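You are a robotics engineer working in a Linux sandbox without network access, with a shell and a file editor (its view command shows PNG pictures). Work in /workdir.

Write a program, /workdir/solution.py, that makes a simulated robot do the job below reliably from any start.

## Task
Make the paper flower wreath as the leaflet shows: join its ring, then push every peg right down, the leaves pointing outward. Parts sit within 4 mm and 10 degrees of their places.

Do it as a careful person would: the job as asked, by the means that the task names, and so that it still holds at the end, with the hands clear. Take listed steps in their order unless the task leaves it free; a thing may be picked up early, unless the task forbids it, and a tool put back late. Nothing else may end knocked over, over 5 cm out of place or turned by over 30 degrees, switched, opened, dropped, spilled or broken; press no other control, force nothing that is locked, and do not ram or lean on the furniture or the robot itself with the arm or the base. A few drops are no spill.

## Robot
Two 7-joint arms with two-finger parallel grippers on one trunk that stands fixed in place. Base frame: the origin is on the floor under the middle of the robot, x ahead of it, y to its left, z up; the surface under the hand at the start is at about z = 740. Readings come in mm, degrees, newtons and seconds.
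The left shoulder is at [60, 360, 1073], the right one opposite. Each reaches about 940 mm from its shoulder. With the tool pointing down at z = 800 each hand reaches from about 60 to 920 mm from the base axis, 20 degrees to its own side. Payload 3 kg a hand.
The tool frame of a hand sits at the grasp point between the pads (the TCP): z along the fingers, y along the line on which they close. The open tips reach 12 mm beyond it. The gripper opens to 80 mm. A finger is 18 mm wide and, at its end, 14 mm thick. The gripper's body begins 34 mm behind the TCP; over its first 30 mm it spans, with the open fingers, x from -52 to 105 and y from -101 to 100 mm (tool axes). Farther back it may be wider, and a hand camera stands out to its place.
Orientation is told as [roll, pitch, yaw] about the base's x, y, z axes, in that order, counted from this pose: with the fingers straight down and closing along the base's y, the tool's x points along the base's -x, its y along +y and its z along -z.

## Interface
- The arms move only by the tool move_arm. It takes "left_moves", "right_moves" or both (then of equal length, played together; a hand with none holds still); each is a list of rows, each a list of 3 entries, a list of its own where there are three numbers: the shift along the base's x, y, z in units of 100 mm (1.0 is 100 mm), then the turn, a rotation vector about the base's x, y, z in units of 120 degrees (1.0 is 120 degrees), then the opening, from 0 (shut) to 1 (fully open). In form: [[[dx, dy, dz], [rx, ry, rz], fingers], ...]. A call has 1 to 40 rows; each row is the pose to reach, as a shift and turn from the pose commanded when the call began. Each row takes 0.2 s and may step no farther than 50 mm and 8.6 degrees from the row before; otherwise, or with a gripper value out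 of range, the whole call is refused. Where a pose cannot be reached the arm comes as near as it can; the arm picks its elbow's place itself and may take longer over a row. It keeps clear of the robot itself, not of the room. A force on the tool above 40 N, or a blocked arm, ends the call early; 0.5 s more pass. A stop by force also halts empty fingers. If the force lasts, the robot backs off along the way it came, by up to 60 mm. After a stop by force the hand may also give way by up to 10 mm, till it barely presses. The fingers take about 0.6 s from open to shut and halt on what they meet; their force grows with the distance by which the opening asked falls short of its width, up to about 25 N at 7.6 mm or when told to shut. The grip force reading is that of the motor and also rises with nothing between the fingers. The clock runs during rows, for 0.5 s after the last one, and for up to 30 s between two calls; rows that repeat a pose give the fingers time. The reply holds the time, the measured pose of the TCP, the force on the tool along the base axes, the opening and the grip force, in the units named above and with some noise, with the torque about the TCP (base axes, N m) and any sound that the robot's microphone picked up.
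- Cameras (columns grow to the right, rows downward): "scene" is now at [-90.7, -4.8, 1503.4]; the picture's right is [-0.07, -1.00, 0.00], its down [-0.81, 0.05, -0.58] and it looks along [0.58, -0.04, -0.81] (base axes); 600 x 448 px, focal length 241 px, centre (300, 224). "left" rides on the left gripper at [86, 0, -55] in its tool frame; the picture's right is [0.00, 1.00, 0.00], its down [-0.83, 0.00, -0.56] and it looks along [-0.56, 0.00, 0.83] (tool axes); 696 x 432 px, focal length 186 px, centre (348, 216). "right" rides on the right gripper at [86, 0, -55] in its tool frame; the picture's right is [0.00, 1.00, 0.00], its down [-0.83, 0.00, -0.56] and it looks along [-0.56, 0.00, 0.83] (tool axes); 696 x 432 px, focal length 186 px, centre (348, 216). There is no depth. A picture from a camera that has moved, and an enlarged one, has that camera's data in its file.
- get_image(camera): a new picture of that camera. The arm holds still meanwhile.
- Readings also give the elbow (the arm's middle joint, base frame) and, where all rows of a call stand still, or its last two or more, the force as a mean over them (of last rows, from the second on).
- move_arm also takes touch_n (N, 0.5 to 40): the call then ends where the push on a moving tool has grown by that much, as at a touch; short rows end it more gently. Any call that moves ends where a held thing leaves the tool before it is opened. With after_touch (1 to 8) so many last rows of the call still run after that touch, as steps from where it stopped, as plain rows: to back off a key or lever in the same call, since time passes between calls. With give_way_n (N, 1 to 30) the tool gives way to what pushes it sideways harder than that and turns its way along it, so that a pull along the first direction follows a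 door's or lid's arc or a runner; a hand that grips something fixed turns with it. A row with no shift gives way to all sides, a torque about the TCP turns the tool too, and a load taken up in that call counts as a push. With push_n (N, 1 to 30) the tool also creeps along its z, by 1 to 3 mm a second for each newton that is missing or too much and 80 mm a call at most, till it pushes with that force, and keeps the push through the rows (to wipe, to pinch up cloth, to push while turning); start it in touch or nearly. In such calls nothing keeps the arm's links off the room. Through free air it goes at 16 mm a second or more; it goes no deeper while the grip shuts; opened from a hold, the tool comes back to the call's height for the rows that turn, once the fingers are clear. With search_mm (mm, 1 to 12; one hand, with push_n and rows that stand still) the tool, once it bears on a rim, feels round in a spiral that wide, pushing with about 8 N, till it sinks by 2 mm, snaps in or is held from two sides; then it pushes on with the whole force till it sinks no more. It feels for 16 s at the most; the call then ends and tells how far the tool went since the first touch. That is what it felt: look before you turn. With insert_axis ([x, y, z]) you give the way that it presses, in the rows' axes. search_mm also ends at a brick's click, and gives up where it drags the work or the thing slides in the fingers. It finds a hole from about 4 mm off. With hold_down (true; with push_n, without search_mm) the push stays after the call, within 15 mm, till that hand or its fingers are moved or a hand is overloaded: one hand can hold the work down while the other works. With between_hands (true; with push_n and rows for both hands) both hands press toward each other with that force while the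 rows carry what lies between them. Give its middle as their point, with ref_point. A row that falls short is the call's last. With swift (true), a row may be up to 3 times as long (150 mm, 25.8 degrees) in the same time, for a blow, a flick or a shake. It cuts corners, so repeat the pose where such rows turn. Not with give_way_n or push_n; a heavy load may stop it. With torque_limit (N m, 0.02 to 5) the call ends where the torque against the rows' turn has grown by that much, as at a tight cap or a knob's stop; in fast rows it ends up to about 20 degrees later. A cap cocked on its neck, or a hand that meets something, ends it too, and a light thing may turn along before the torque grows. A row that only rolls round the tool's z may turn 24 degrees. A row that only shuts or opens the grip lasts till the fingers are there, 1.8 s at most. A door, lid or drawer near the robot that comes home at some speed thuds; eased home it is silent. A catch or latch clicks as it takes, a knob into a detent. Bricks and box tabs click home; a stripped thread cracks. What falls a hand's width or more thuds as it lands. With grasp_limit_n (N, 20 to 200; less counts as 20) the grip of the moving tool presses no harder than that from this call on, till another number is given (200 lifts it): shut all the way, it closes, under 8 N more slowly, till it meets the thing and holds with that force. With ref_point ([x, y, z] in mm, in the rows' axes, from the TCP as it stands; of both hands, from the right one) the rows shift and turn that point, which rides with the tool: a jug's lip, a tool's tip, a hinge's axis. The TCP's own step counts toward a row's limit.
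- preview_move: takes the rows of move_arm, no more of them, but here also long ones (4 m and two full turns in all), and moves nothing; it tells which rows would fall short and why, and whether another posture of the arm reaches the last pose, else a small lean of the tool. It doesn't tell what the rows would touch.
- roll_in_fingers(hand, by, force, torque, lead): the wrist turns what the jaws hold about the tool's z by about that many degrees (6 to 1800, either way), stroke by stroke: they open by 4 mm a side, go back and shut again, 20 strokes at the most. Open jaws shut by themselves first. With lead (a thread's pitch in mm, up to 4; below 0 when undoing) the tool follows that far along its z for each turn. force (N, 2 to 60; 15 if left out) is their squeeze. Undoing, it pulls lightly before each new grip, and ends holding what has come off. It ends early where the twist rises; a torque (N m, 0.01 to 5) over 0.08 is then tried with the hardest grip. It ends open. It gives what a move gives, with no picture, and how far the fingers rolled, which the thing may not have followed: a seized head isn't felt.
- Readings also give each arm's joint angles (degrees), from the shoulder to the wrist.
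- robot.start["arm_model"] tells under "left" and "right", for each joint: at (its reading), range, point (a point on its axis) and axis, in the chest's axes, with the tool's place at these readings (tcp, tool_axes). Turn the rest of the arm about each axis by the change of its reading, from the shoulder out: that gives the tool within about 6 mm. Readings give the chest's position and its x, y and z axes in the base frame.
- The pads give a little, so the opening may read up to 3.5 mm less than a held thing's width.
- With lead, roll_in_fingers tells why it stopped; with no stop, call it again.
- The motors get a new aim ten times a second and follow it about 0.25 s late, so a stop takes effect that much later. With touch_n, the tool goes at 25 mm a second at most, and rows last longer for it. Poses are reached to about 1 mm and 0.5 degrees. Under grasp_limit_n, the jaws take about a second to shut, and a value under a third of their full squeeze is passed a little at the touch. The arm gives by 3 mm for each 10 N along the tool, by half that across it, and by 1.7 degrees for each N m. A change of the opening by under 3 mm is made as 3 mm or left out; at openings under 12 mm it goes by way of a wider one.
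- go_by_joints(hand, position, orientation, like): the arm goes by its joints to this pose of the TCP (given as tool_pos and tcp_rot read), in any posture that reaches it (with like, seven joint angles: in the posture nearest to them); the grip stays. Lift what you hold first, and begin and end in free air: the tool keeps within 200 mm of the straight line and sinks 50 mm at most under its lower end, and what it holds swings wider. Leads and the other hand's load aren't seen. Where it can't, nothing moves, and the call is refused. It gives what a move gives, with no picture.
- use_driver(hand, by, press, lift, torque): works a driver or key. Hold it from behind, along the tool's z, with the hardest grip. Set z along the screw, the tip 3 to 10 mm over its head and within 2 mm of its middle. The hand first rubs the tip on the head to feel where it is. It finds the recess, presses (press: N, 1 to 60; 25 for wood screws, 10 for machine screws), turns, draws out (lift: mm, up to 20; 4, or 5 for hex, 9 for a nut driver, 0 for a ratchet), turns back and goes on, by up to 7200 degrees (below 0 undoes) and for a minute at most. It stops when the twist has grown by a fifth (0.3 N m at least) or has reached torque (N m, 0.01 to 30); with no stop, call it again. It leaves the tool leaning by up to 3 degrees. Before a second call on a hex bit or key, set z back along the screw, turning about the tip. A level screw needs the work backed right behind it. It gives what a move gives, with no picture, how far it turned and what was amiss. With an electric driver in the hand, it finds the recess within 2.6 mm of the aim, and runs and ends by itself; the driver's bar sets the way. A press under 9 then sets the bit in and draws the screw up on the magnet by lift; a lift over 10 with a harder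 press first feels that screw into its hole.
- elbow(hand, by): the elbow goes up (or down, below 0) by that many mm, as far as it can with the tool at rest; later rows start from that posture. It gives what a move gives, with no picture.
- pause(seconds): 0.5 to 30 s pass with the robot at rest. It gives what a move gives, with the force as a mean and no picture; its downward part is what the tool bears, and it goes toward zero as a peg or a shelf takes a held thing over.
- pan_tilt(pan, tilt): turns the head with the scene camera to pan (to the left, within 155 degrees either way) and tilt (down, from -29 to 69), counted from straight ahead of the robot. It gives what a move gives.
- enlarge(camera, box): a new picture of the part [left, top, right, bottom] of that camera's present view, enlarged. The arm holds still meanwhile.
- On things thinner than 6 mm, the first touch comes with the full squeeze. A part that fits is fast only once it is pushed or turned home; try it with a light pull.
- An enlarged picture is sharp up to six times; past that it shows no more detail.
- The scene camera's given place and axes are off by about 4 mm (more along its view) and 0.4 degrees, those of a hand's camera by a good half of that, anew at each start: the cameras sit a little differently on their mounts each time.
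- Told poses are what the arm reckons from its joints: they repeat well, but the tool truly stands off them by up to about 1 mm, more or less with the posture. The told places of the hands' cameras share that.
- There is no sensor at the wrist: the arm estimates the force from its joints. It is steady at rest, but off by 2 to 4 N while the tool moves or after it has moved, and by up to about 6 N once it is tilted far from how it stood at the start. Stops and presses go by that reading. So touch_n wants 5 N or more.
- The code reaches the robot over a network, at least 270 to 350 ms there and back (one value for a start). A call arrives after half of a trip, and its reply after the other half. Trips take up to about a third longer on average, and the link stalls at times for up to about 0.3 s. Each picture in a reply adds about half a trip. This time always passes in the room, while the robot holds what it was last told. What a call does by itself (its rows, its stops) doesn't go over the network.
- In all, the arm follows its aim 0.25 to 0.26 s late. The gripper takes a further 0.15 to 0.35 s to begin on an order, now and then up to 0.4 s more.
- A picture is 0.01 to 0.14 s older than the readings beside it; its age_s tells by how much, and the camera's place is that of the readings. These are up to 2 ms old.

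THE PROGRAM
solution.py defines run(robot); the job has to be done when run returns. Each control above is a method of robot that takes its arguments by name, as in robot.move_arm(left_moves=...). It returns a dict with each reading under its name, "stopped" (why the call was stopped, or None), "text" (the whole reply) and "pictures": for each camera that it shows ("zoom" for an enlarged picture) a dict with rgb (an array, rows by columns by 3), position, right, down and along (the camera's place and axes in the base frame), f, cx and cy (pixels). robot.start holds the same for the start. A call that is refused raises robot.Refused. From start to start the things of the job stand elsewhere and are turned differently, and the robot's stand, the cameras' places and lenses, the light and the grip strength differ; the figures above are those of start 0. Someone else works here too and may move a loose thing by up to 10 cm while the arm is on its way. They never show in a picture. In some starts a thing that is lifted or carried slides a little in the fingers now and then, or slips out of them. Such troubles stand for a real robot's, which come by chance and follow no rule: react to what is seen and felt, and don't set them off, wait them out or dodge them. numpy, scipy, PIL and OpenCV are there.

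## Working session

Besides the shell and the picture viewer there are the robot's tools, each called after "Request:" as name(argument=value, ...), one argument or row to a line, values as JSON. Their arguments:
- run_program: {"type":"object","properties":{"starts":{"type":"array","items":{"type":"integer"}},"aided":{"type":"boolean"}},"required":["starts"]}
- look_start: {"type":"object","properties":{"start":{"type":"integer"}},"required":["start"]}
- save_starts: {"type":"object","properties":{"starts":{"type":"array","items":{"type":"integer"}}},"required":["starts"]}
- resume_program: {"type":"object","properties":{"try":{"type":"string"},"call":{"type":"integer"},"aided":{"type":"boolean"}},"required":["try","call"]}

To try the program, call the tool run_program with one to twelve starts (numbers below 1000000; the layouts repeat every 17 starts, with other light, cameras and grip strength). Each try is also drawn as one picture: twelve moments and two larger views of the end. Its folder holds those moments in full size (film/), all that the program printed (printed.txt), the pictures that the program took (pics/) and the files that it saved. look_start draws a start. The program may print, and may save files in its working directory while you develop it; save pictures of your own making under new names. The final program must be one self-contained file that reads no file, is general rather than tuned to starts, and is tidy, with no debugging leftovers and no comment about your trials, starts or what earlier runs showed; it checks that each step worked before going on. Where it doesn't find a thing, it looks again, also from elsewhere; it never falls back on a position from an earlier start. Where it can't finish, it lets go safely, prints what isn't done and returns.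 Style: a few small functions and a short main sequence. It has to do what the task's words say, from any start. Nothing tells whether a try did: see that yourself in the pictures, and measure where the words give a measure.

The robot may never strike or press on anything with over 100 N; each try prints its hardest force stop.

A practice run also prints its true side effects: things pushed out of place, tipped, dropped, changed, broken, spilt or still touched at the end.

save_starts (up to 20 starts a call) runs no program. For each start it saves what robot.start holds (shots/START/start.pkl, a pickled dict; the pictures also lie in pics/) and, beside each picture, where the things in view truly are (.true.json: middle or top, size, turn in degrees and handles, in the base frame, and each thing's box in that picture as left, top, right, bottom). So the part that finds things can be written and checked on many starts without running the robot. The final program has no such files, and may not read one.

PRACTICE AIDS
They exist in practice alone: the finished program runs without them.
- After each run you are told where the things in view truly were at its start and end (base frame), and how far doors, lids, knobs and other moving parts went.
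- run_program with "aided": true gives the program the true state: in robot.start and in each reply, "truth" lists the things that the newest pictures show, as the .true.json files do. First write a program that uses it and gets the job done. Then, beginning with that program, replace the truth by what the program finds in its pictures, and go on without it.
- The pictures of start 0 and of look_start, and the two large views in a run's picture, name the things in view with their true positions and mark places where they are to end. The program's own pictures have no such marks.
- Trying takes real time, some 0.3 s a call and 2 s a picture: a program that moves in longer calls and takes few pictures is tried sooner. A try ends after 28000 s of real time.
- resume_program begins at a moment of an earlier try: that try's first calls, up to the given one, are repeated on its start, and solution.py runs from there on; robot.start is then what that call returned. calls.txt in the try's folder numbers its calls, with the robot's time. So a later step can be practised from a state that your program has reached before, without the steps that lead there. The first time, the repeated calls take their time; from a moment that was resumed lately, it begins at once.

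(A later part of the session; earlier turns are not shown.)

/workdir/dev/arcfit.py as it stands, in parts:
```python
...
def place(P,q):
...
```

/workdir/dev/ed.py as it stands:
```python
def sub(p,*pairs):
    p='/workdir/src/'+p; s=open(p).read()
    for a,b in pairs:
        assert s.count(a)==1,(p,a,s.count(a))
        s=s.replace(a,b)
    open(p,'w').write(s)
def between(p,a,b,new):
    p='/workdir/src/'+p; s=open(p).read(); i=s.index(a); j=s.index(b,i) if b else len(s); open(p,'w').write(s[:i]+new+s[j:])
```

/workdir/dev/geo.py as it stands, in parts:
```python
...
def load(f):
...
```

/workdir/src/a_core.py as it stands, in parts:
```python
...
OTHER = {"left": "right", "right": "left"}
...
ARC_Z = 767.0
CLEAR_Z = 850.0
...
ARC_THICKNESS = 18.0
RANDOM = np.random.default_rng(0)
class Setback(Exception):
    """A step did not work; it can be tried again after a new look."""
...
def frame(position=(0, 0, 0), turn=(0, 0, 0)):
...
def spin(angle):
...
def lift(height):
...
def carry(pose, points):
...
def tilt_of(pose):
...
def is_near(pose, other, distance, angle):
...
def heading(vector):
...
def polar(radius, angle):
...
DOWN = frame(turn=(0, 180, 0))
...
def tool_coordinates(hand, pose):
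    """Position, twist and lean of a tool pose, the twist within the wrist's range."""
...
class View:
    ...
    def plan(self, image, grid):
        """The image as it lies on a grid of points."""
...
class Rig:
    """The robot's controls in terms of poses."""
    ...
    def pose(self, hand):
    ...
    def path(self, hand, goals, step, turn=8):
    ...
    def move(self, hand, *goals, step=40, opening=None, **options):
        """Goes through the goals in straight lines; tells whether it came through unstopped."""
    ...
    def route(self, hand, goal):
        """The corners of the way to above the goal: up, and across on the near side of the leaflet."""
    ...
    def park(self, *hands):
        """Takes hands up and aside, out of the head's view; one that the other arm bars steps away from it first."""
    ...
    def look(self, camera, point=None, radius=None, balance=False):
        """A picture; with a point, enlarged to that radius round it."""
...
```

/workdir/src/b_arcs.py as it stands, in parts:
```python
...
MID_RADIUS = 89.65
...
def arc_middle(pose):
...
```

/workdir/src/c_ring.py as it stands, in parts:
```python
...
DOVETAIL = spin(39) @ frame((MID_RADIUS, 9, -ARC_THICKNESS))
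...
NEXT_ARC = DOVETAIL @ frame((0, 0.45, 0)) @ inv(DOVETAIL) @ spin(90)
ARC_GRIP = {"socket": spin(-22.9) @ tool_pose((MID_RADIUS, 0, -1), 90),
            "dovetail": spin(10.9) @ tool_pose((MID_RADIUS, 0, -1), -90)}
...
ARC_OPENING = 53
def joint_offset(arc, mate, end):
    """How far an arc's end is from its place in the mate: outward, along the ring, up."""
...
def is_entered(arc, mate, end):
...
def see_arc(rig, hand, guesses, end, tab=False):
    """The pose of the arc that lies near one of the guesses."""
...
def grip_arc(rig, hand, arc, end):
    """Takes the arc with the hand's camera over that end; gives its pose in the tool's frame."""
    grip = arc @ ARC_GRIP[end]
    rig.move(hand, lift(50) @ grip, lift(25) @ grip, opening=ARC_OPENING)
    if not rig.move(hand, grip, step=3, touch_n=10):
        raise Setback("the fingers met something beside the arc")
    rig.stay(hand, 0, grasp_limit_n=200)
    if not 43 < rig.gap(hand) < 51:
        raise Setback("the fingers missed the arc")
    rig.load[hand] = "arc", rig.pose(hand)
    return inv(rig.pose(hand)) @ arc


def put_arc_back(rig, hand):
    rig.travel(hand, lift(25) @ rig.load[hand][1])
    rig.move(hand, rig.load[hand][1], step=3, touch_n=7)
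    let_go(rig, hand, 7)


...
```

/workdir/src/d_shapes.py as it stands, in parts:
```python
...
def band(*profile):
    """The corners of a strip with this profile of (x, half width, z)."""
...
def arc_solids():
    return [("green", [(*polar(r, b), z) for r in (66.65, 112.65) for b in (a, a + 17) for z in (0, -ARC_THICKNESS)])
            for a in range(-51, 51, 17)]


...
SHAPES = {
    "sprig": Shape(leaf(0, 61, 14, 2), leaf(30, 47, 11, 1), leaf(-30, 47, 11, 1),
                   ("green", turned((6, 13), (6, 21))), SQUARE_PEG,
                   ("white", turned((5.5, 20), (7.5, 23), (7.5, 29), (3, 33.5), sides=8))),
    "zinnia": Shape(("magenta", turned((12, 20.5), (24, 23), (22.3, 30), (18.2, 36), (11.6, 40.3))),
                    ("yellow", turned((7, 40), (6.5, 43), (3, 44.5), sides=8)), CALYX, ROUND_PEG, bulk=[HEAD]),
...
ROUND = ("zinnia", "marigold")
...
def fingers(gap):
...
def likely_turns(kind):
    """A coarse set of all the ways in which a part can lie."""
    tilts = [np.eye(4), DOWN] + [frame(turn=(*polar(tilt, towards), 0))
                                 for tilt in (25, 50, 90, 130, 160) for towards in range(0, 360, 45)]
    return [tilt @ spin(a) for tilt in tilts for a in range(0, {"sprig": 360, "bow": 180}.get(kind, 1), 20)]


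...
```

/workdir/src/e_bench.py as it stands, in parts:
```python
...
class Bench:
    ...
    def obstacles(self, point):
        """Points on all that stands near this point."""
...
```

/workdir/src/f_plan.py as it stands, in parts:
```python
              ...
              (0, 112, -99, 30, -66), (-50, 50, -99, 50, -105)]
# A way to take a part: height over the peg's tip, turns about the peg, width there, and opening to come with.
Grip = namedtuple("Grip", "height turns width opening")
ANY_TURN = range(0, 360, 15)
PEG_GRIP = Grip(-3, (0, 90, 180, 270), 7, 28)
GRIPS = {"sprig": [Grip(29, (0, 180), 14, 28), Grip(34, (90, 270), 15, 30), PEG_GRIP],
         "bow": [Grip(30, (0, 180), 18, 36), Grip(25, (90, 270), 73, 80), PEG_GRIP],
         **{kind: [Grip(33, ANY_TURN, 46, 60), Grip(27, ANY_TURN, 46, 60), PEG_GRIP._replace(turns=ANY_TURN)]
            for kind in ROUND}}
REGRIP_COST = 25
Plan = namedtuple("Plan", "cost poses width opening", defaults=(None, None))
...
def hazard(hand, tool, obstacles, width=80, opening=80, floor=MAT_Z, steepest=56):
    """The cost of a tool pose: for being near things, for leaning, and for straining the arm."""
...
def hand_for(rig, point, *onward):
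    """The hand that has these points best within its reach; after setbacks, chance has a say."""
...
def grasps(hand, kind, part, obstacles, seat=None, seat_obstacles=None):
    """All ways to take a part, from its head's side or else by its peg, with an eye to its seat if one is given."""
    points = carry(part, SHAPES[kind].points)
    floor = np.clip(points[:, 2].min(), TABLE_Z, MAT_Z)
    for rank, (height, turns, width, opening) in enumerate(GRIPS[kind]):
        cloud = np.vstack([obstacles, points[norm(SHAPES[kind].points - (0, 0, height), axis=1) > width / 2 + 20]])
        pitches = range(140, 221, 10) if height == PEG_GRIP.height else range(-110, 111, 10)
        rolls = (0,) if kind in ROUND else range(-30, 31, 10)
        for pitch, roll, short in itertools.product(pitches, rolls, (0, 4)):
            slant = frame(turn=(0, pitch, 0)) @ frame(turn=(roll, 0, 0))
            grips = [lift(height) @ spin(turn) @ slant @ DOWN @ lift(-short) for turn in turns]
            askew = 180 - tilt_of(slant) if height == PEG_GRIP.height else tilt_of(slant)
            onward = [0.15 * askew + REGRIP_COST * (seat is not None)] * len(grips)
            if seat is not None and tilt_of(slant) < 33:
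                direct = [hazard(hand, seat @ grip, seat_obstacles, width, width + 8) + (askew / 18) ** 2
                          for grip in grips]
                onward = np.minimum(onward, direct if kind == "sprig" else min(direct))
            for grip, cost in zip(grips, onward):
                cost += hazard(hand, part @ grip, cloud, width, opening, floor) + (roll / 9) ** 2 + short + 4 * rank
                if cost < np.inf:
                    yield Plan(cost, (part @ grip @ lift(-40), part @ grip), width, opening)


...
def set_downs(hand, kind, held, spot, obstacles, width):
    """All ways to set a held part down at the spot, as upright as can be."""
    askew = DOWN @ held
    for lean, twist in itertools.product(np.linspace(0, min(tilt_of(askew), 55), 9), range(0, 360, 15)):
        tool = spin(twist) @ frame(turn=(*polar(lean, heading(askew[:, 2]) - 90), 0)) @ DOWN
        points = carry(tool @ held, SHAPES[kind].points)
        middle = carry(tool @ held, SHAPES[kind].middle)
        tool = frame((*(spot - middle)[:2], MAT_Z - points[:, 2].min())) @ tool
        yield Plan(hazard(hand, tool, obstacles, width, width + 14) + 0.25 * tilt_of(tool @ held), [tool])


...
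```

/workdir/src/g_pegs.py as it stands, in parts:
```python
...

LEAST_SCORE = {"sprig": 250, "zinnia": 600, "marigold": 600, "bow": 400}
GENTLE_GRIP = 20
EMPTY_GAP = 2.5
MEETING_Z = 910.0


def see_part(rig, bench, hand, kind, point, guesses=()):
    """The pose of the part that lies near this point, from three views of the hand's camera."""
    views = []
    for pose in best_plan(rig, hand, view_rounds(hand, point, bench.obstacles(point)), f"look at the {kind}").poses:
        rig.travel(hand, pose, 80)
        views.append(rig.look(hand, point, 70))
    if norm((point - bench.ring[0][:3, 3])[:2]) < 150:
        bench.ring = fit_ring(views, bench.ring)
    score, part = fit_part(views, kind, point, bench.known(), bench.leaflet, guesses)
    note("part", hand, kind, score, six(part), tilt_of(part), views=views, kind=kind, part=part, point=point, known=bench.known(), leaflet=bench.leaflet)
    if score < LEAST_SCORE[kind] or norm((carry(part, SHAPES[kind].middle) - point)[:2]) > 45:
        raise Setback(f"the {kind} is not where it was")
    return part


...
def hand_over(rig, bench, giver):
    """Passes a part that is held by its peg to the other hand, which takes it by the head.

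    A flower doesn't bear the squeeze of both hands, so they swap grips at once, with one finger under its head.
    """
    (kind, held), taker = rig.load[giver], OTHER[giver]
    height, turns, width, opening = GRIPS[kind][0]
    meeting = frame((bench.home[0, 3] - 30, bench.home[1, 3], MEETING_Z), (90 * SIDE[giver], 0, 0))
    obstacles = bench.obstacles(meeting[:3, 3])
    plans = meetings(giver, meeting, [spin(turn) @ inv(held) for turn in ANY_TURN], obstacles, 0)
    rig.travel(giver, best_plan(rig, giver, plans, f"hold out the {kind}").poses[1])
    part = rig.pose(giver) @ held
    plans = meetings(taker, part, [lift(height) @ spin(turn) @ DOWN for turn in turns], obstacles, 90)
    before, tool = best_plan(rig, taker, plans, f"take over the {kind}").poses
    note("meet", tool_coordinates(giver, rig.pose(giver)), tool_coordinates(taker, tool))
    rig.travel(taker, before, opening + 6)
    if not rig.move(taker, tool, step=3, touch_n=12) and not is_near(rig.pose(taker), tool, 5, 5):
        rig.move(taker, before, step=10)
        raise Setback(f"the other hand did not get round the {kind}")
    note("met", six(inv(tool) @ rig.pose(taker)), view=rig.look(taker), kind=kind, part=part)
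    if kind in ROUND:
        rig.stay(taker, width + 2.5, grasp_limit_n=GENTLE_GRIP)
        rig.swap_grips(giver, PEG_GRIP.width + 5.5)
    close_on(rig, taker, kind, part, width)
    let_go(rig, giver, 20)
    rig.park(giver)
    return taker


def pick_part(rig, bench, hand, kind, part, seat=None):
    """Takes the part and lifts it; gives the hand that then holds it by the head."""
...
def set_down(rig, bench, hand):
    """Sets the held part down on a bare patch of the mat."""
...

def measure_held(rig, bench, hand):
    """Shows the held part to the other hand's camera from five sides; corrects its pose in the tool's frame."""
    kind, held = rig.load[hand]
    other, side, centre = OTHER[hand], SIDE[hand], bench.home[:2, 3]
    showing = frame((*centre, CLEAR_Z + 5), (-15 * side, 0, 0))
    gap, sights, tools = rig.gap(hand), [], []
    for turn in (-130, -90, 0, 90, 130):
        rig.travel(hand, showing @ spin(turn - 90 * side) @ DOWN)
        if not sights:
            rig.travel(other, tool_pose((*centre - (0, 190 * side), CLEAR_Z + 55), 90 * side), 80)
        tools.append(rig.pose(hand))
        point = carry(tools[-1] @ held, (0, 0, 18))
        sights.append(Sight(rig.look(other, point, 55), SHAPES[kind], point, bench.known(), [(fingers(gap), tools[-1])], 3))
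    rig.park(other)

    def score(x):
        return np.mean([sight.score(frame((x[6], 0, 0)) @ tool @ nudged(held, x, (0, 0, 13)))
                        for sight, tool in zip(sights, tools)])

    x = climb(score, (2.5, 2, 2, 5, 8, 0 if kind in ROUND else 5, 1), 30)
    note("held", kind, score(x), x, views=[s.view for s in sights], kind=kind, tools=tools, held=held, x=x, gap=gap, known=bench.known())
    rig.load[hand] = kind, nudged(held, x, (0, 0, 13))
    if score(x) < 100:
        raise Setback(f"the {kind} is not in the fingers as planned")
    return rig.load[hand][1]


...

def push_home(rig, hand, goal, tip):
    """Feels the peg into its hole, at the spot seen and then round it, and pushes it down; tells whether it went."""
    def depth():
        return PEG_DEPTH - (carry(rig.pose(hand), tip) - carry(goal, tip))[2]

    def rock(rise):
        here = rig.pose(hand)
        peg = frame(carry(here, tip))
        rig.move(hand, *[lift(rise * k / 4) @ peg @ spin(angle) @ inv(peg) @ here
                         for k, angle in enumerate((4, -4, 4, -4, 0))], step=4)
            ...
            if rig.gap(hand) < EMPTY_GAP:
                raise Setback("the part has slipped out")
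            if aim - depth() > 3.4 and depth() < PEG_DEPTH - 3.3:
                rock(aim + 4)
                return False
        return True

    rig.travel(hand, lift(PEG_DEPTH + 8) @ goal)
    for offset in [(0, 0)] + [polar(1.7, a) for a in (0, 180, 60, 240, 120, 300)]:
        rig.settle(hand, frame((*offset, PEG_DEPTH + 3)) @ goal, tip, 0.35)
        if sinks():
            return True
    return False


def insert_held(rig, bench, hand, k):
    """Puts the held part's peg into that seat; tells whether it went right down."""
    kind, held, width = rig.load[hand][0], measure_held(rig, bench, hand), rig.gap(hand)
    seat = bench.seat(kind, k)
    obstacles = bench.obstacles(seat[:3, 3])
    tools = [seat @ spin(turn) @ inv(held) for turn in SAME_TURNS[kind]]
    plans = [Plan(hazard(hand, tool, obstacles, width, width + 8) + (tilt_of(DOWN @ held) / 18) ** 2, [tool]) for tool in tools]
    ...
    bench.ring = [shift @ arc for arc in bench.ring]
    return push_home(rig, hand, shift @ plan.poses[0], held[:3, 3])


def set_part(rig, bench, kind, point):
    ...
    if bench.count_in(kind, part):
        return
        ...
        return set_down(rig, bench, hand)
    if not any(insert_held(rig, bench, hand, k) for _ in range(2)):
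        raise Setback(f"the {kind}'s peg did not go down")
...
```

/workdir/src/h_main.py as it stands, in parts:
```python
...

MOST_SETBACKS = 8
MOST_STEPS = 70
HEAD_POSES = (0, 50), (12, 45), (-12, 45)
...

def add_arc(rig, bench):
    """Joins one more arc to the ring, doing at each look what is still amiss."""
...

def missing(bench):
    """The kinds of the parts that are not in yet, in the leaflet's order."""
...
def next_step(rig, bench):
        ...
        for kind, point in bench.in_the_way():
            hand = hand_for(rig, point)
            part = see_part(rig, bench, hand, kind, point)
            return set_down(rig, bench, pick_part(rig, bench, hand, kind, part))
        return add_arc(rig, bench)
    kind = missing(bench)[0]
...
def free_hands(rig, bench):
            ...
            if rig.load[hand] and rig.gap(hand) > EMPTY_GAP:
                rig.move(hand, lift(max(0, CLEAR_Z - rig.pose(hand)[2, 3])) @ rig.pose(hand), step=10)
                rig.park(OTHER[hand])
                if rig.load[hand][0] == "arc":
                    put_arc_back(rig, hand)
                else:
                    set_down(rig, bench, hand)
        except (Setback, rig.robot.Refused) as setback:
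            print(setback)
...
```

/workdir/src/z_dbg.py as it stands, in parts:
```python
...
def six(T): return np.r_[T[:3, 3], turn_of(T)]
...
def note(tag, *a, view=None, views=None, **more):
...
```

View /tmp/m.png

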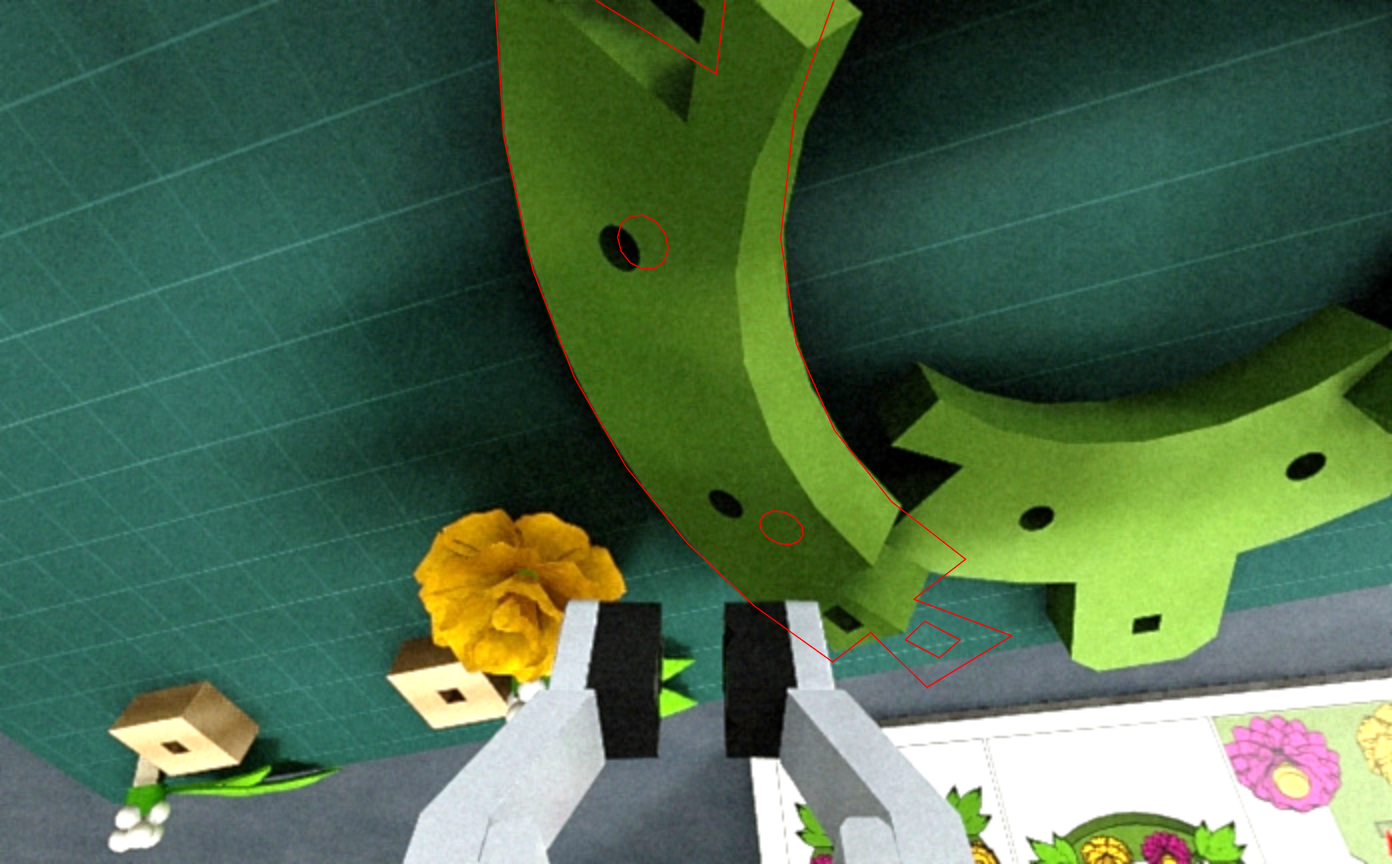

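```bash
cd /workdir; cp -r src /tmp/src_028; python3 - <<'E'
exec(open('dev/ed.py').read())
sub('d_shapes.py',
 ('''    return [("green", [(*polar(r, b), z) for r in (66.65, 112.65) for b in (a, a + 17) for z in (0, -ARC_THICKNESS)])
            for a in range(-51, 51, 17)]
''','''    return [("green", [(*polar(r, b), z) for r in (66.65, 112.65) for b in ends for z in (0, -ARC_THICKNESS)])
            for ends in ((-9, 9), (9, 24), (24, 39), (-9, -24), (-24, -38), (-38, -51))] + [
        ("green", carry(spin(129) @ frame((0, -MID_RADIUS, 0)),
                        band(*[(x, half, z) for x, half in ((0, 7.5), (18, 13)) for z in (0, -ARC_THICKNESS)])))]
'''),
 ('{"sprig": 360, "bow": 180}.get(kind, 1)','{"sprig": 360, "arc": 360, "bow": 180}.get(kind, 1)'))
sub('f_plan.py',
 ('''# A way to take a part: height over the peg's tip, turns about the peg, width there, and opening to come with.
Grip = namedtuple("Grip", "height turns width opening")''',
  '''# A way to take a part: the place on it, turns about that place, the width there, and the opening to come with.
Grip = namedtuple("Grip", "place turns width opening")'''),
 ('''PEG_GRIP = Grip(-3, (0, 90, 180, 270), 7, 28)
GRIPS = {"sprig": [Grip(29, (0, 180), 14, 28), Grip(34, (90, 270), 15, 30), PEG_GRIP],
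         "bow": [Grip(30, (0, 180), 18, 36), Grip(25, (90, 270), 73, 80), PEG_GRIP],
         **{kind: [Grip(33, ANY_TURN, 46, 60), Grip(27, ANY_TURN, 46, 60), PEG_GRIP._replace(turns=ANY_TURN)]
            for kind in ROUND}}
''','''PEG_GRIP = Grip(lift(-3), (0, 90, 180, 270), 7, 28)
FLOWER_GRIPS = [Grip(lift(33), ANY_TURN, 46, 60), Grip(lift(27), ANY_TURN, 46, 60), PEG_GRIP._replace(turns=ANY_TURN)]
GRIPS = {"arc": [Grip(spin(a) @ frame((MID_RADIUS, 0, -1)), (90, 270), 46, 58) for a in (-6, 10, -22, 26)],
         "sprig": [Grip(lift(29), (0, 180), 14, 28), Grip(lift(34), (90, 270), 15, 30), PEG_GRIP],
         "bow": [Grip(lift(30), (0, 180), 18, 36), Grip(lift(25), (90, 270), 73, 80), PEG_GRIP],
         "zinnia": FLOWER_GRIPS, "marigold": FLOWER_GRIPS}
'''),
 ('''    for rank, (height, turns, width, opening) in enumerate(GRIPS[kind]):
        cloud = np.vstack([obstacles, points[norm(SHAPES[kind].points - (0, 0, height), axis=1) > width / 2 + 20]])
        pitches = range(140, 221, 10) if height == PEG_GRIP.height else range(-110, 111, 10)
''','''    for rank, (place, turns, width, opening) in enumerate(GRIPS[kind]):
        cloud = np.vstack([obstacles, points[norm(SHAPES[kind].points - place[:3, 3], axis=1) > width / 2 + 20]])
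        pitches = range(140, 221, 10) if place is PEG_GRIP.place else range(-110, 111, 10)
'''),
 ('grips = [lift(height) @ spin(turn) @ slant','grips = [place @ spin(turn) @ slant'),
 ('askew = 180 - tilt_of(slant) if height == PEG_GRIP.height else','askew = 180 - tilt_of(slant) if place is PEG_GRIP.place else'),
 ('''    askew = DOWN @ held
''','''    askew, others = DOWN @ held, cKDTree(obstacles.reshape(-1, 3))
'''),
 ('''        yield Plan(hazard(hand, tool, obstacles, width, width + 14) + 0.25 * tilt_of(tool @ held), [tool])''',
  '''        crowding = 15 - others.query(carry(tool @ held, SHAPES[kind].points))[0].min(initial=15)
        yield Plan(hazard(hand, tool, obstacles, width, width + 14) + 0.25 * tilt_of(tool @ held) + crowding, [tool])'''))
sub('g_pegs.py',
 ('LEAST_SCORE = {"sprig"','LEAST_SCORE = {"arc": 1500, "sprig"'),
 ('views.append(rig.look(hand, point, 70))','views.append(rig.look(hand, point, 110 if kind == "arc" else 70))'),
 ('height, turns, width, opening = GRIPS[kind][0]','place, turns, width, opening = GRIPS[kind][0]'),
 ('[lift(height) @ spin(turn) @ DOWN for turn in turns]','[place @ spin(turn) @ DOWN for turn in turns]'),
 ('''def push_home(rig, hand, goal, tip):
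    """Feels the peg into its hole, at the spot seen and then round it, and pushes it down; tells whether it went."""''',
  '''def push_home(rig, hand, goal, tip, offsets):
    """Feels the peg into its hole, at these offsets from the spot seen, and pushes it down; tells whether it went."""'''),
 ('for offset in [(0, 0)] + [polar(1.7, a) for a in (0, 180, 60, 240, 120, 300)]:','for offset in offsets:'),
 ('def insert_held(rig, bench, hand, k):','def insert_held(rig, bench, hand, k, offsets):'),
 ('shift @ plan.poses[0], held[:3, 3])','shift @ plan.poses[0], held[:3, 3], offsets)'),
 ('insert_held(rig, bench, hand, k) for _ in range(2)','insert_held(rig, bench, hand, k, offsets) for offsets in SEARCHES'),
 ('MEETING_Z = 910.0\n','''MEETING_Z = 910.0
# Where a peg feels for its hole. The part is measured anew before each search, as it may have slid in the fingers.
SEARCHES = [(0, 0)], [(0, 0)], *[[(0, 0)] + [polar(1.7, a + b) for b in (0, 120, 240)] for a in (0, 60)]
'''),
 ('''def measure_held(rig, bench, hand):''','''def lay_aside(rig, bench, hand, kind, point, guesses=()):
    part = see_part(rig, bench, hand, kind, point, guesses)
    set_down(rig, bench, pick_part(rig, bench, hand, kind, part))


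def measure_held(rig, bench, hand):'''))
sub('c_ring.py',
 ('''    rig.load[hand] = "arc", rig.pose(hand)''','''    rig.load[hand] = "joining arc", rig.pose(hand)'''),
 ('''    rig.travel(hand, lift(25) @ rig.load[hand][1])
    rig.move(hand, rig.load[hand][1], step=3, touch_n=7)
''','''    """Returns the held arc to where it was taken; one that is still there isn't lifted, as it may be half joined."""
    taken = rig.load[hand][1]
    if not is_near(rig.pose(hand), taken, 30, 25):
        rig.move(hand, lift(30) @ rig.pose(hand), step=10)
        rig.travel(hand, lift(25) @ taken)
    rig.move(hand, taken, step=3, touch_n=7)
'''))
between('h_main.py','def add_arc(','def missing(','''def choose_arc(rig, bench):
    """Takes the loose arc off the list that lies in the next one's way, or else has the most room round it."""
    def crowding(arc):
        way = norm(arc_middle(arc) - arc_middle(bench.ring[-1] @ NEXT_ARC))
        if way < 150:
            return way - 150
        cloud = bench.obstacles(arc_middle(arc))
        cloud = cloud[cKDTree(carry(arc, SHAPES["arc"].points)).query(cloud)[0] > 1]
        return hazard(JOINER, arc @ ARC_GRIP["socket"], cloud, 46, ARC_OPENING) + rig.setbacks * RANDOM.exponential()

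    if not bench.loose_arcs:
        raise Setback("no loose arc is in sight")
    return bench.loose_arcs.pop(np.argmin([crowding(arc) for arc in bench.loose_arcs]))


def is_half_joined(rig, ring, guess):
    with contextlib.suppress(Setback):
        return is_entered(see_arc(rig, JOINER, [guess], "socket"), ring[-1], "socket")
    return False


def join_arc(rig, ring, guess):
    """Joins one more arc to the ring, doing at each look what is still amiss; gives its pose there."""
    closing, guesses = len(ring) == 3, [guess]
    for k in {0, len(ring) - 1} if closing else {len(ring) - 1}:
        ring[k] = see_arc(rig, JOINER, [ring[k]], "socket", k == 0)
    for _ in range(6):
        arc = see_arc(rig, JOINER, guesses, "dovetail" if closing and len(guesses) > 1 else "socket")
        joints = [(ring[-1], "socket")] + [(ring[0], "dovetail")] * closing
        note("ends", *[joint_offset(arc, *joint) for joint in joints])
        if all(is_entered(arc, *joint) and joint_offset(arc, *joint)[2] < 1.5 for joint in joints):
            return arc
        end = "dovetail" if closing and is_entered(arc, *joints[0]) else "socket"
        guesses = [set_arc(rig, JOINER, ring, arc, end), ring[-1] @ NEXT_ARC]
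    raise Setback("the arc does not lie flat in the ring")


def add_arc(rig, bench):
    """Adds an arc to the ring; one that keeps giving trouble is first laid out on the bare mat."""
    guess = choose_arc(rig, bench)
    if rig.setbacks % 3 == 2 and not is_half_joined(rig, bench.ring, guess):
        return lay_aside(rig, bench, JOINER, "arc", arc_middle(guess), [guess])
    bench.ring.append(join_arc(rig, bench.ring, guess))
    if len(bench.ring) == 4:
        hanger = see_arc(rig, JOINER, bench.ring[:1], "socket", True)
        note("ring", six(inv(bench.home) @ hanger))
        hanger = frame((*hanger[:2, 3], ARC_Z), (0, 0, heading(hanger[:, 0])))
        bench.ring = [hanger @ spin(90 * k) for k in range(4)]


''')
sub('h_main.py',
 ('MOST_SETBACKS = 8\n','JOINER = "right"\nMOST_SETBACKS = 8\n'),
 ('''            hand = hand_for(rig, point)
            part = see_part(rig, bench, hand, kind, point)
            return set_down(rig, bench, pick_part(rig, bench, hand, kind, part))
''','''            return lay_aside(rig, bench, hand_for(rig, point), kind, point)
'''),
 ('''                rig.move(hand, lift(max(0, CLEAR_Z - rig.pose(hand)[2, 3])) @ rig.pose(hand), step=10)
                rig.park(OTHER[hand])
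                if rig.load[hand][0] == "arc":
                    put_arc_back(rig, hand)
                else:
                    set_down(rig, bench, hand)
''','''                if rig.load[hand][0] == "joining arc":
                    put_arc_back(rig, hand)
                else:
                    rig.move(hand, lift(max(0, CLEAR_Z - rig.pose(hand)[2, 3])) @ rig.pose(hand), step=10)
                    rig.park(OTHER[hand])
                    set_down(rig, bench, hand)
'''))
E
cat > src/exp6.py <<'E'
# fault injection: each arc is dropped once on its way to the ring; stops when the ring is closed
import os
_rng = np.random.default_rng(int(abs(hash(os.getcwd())) % 100000))
_dropped = set()
_set_arc, _travel, _next = set_arc, Rig.travel, next_step
def set_arc(rig, hand, ring, arc, end):
    rig.drop = len(ring) not in _dropped and not is_entered(arc, ring[-1], "socket")
    if rig.drop: _dropped.add(len(ring))
    return _set_arc(rig, hand, ring, arc, end)
def travel(self, hand, goal, opening=None):
    if getattr(self, 'drop', 0) and self.load[hand]:
        self.drop = False
        poses = list(self.path(hand, self.route(hand, goal), 40)); poses = poses[:max(3, int(len(poses) * _rng.uniform(0.3, 1.05)))]
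        while len(poses) > 20:
            self.state = self.robot.move_arm(**{hand + "_moves": self.rows(hand, poses[:10])}); poses = poses[10:]
        rows = self.rows(hand, poses)
        for r in rows[-3:]: r[2] = 0.8
        self.state = self.robot.move_arm(**{hand + "_moves": rows}); self.opening[hand] = 64
        note("DROP", self.pose(hand)[:3, 3])
        raise Setback("dropped on purpose")
    return _travel(self, hand, goal, opening)
Rig.travel = travel
def missing(bench): return [] if len(bench.ring) == 4 else ["sprig"]
E
./mk.sh exp6; cat > /tmp/t7.py <<'E'
exec(open('/workdir/dev/ld.py').read())
print(SHAPES['arc'].middle, SHAPES['arc'].middles[-1], DOVETAIL[:3,3], len(SHAPES['arc'].points))
o=np.zeros((0,3)); print(len(list(set_downs('right','arc',inv(GRIPS['arc'][0].place@spin(90)@DOWN),np.array([450,-200,767.]),o,46))))
import time; t=time.time(); P=sorted(grasps('right','arc',frame((400,-200,767)),o),key=lambda p:p.cost); print(len(P),P[0].cost,tool_coordinates('right',P[0].poses[1]),time.time()-t)
E
python3 /tmp/t7.py
```

```text
1446 solution.py
[88.55  0.   -9.  ] [64.01 63.41 -9.  ] [ 64.01  63.41 -18.  ] 576
216
1168 2.725318276882243 [ 489.16 -209.37  766.     84.      0.     -0.  ] 0.21184349060058594
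```

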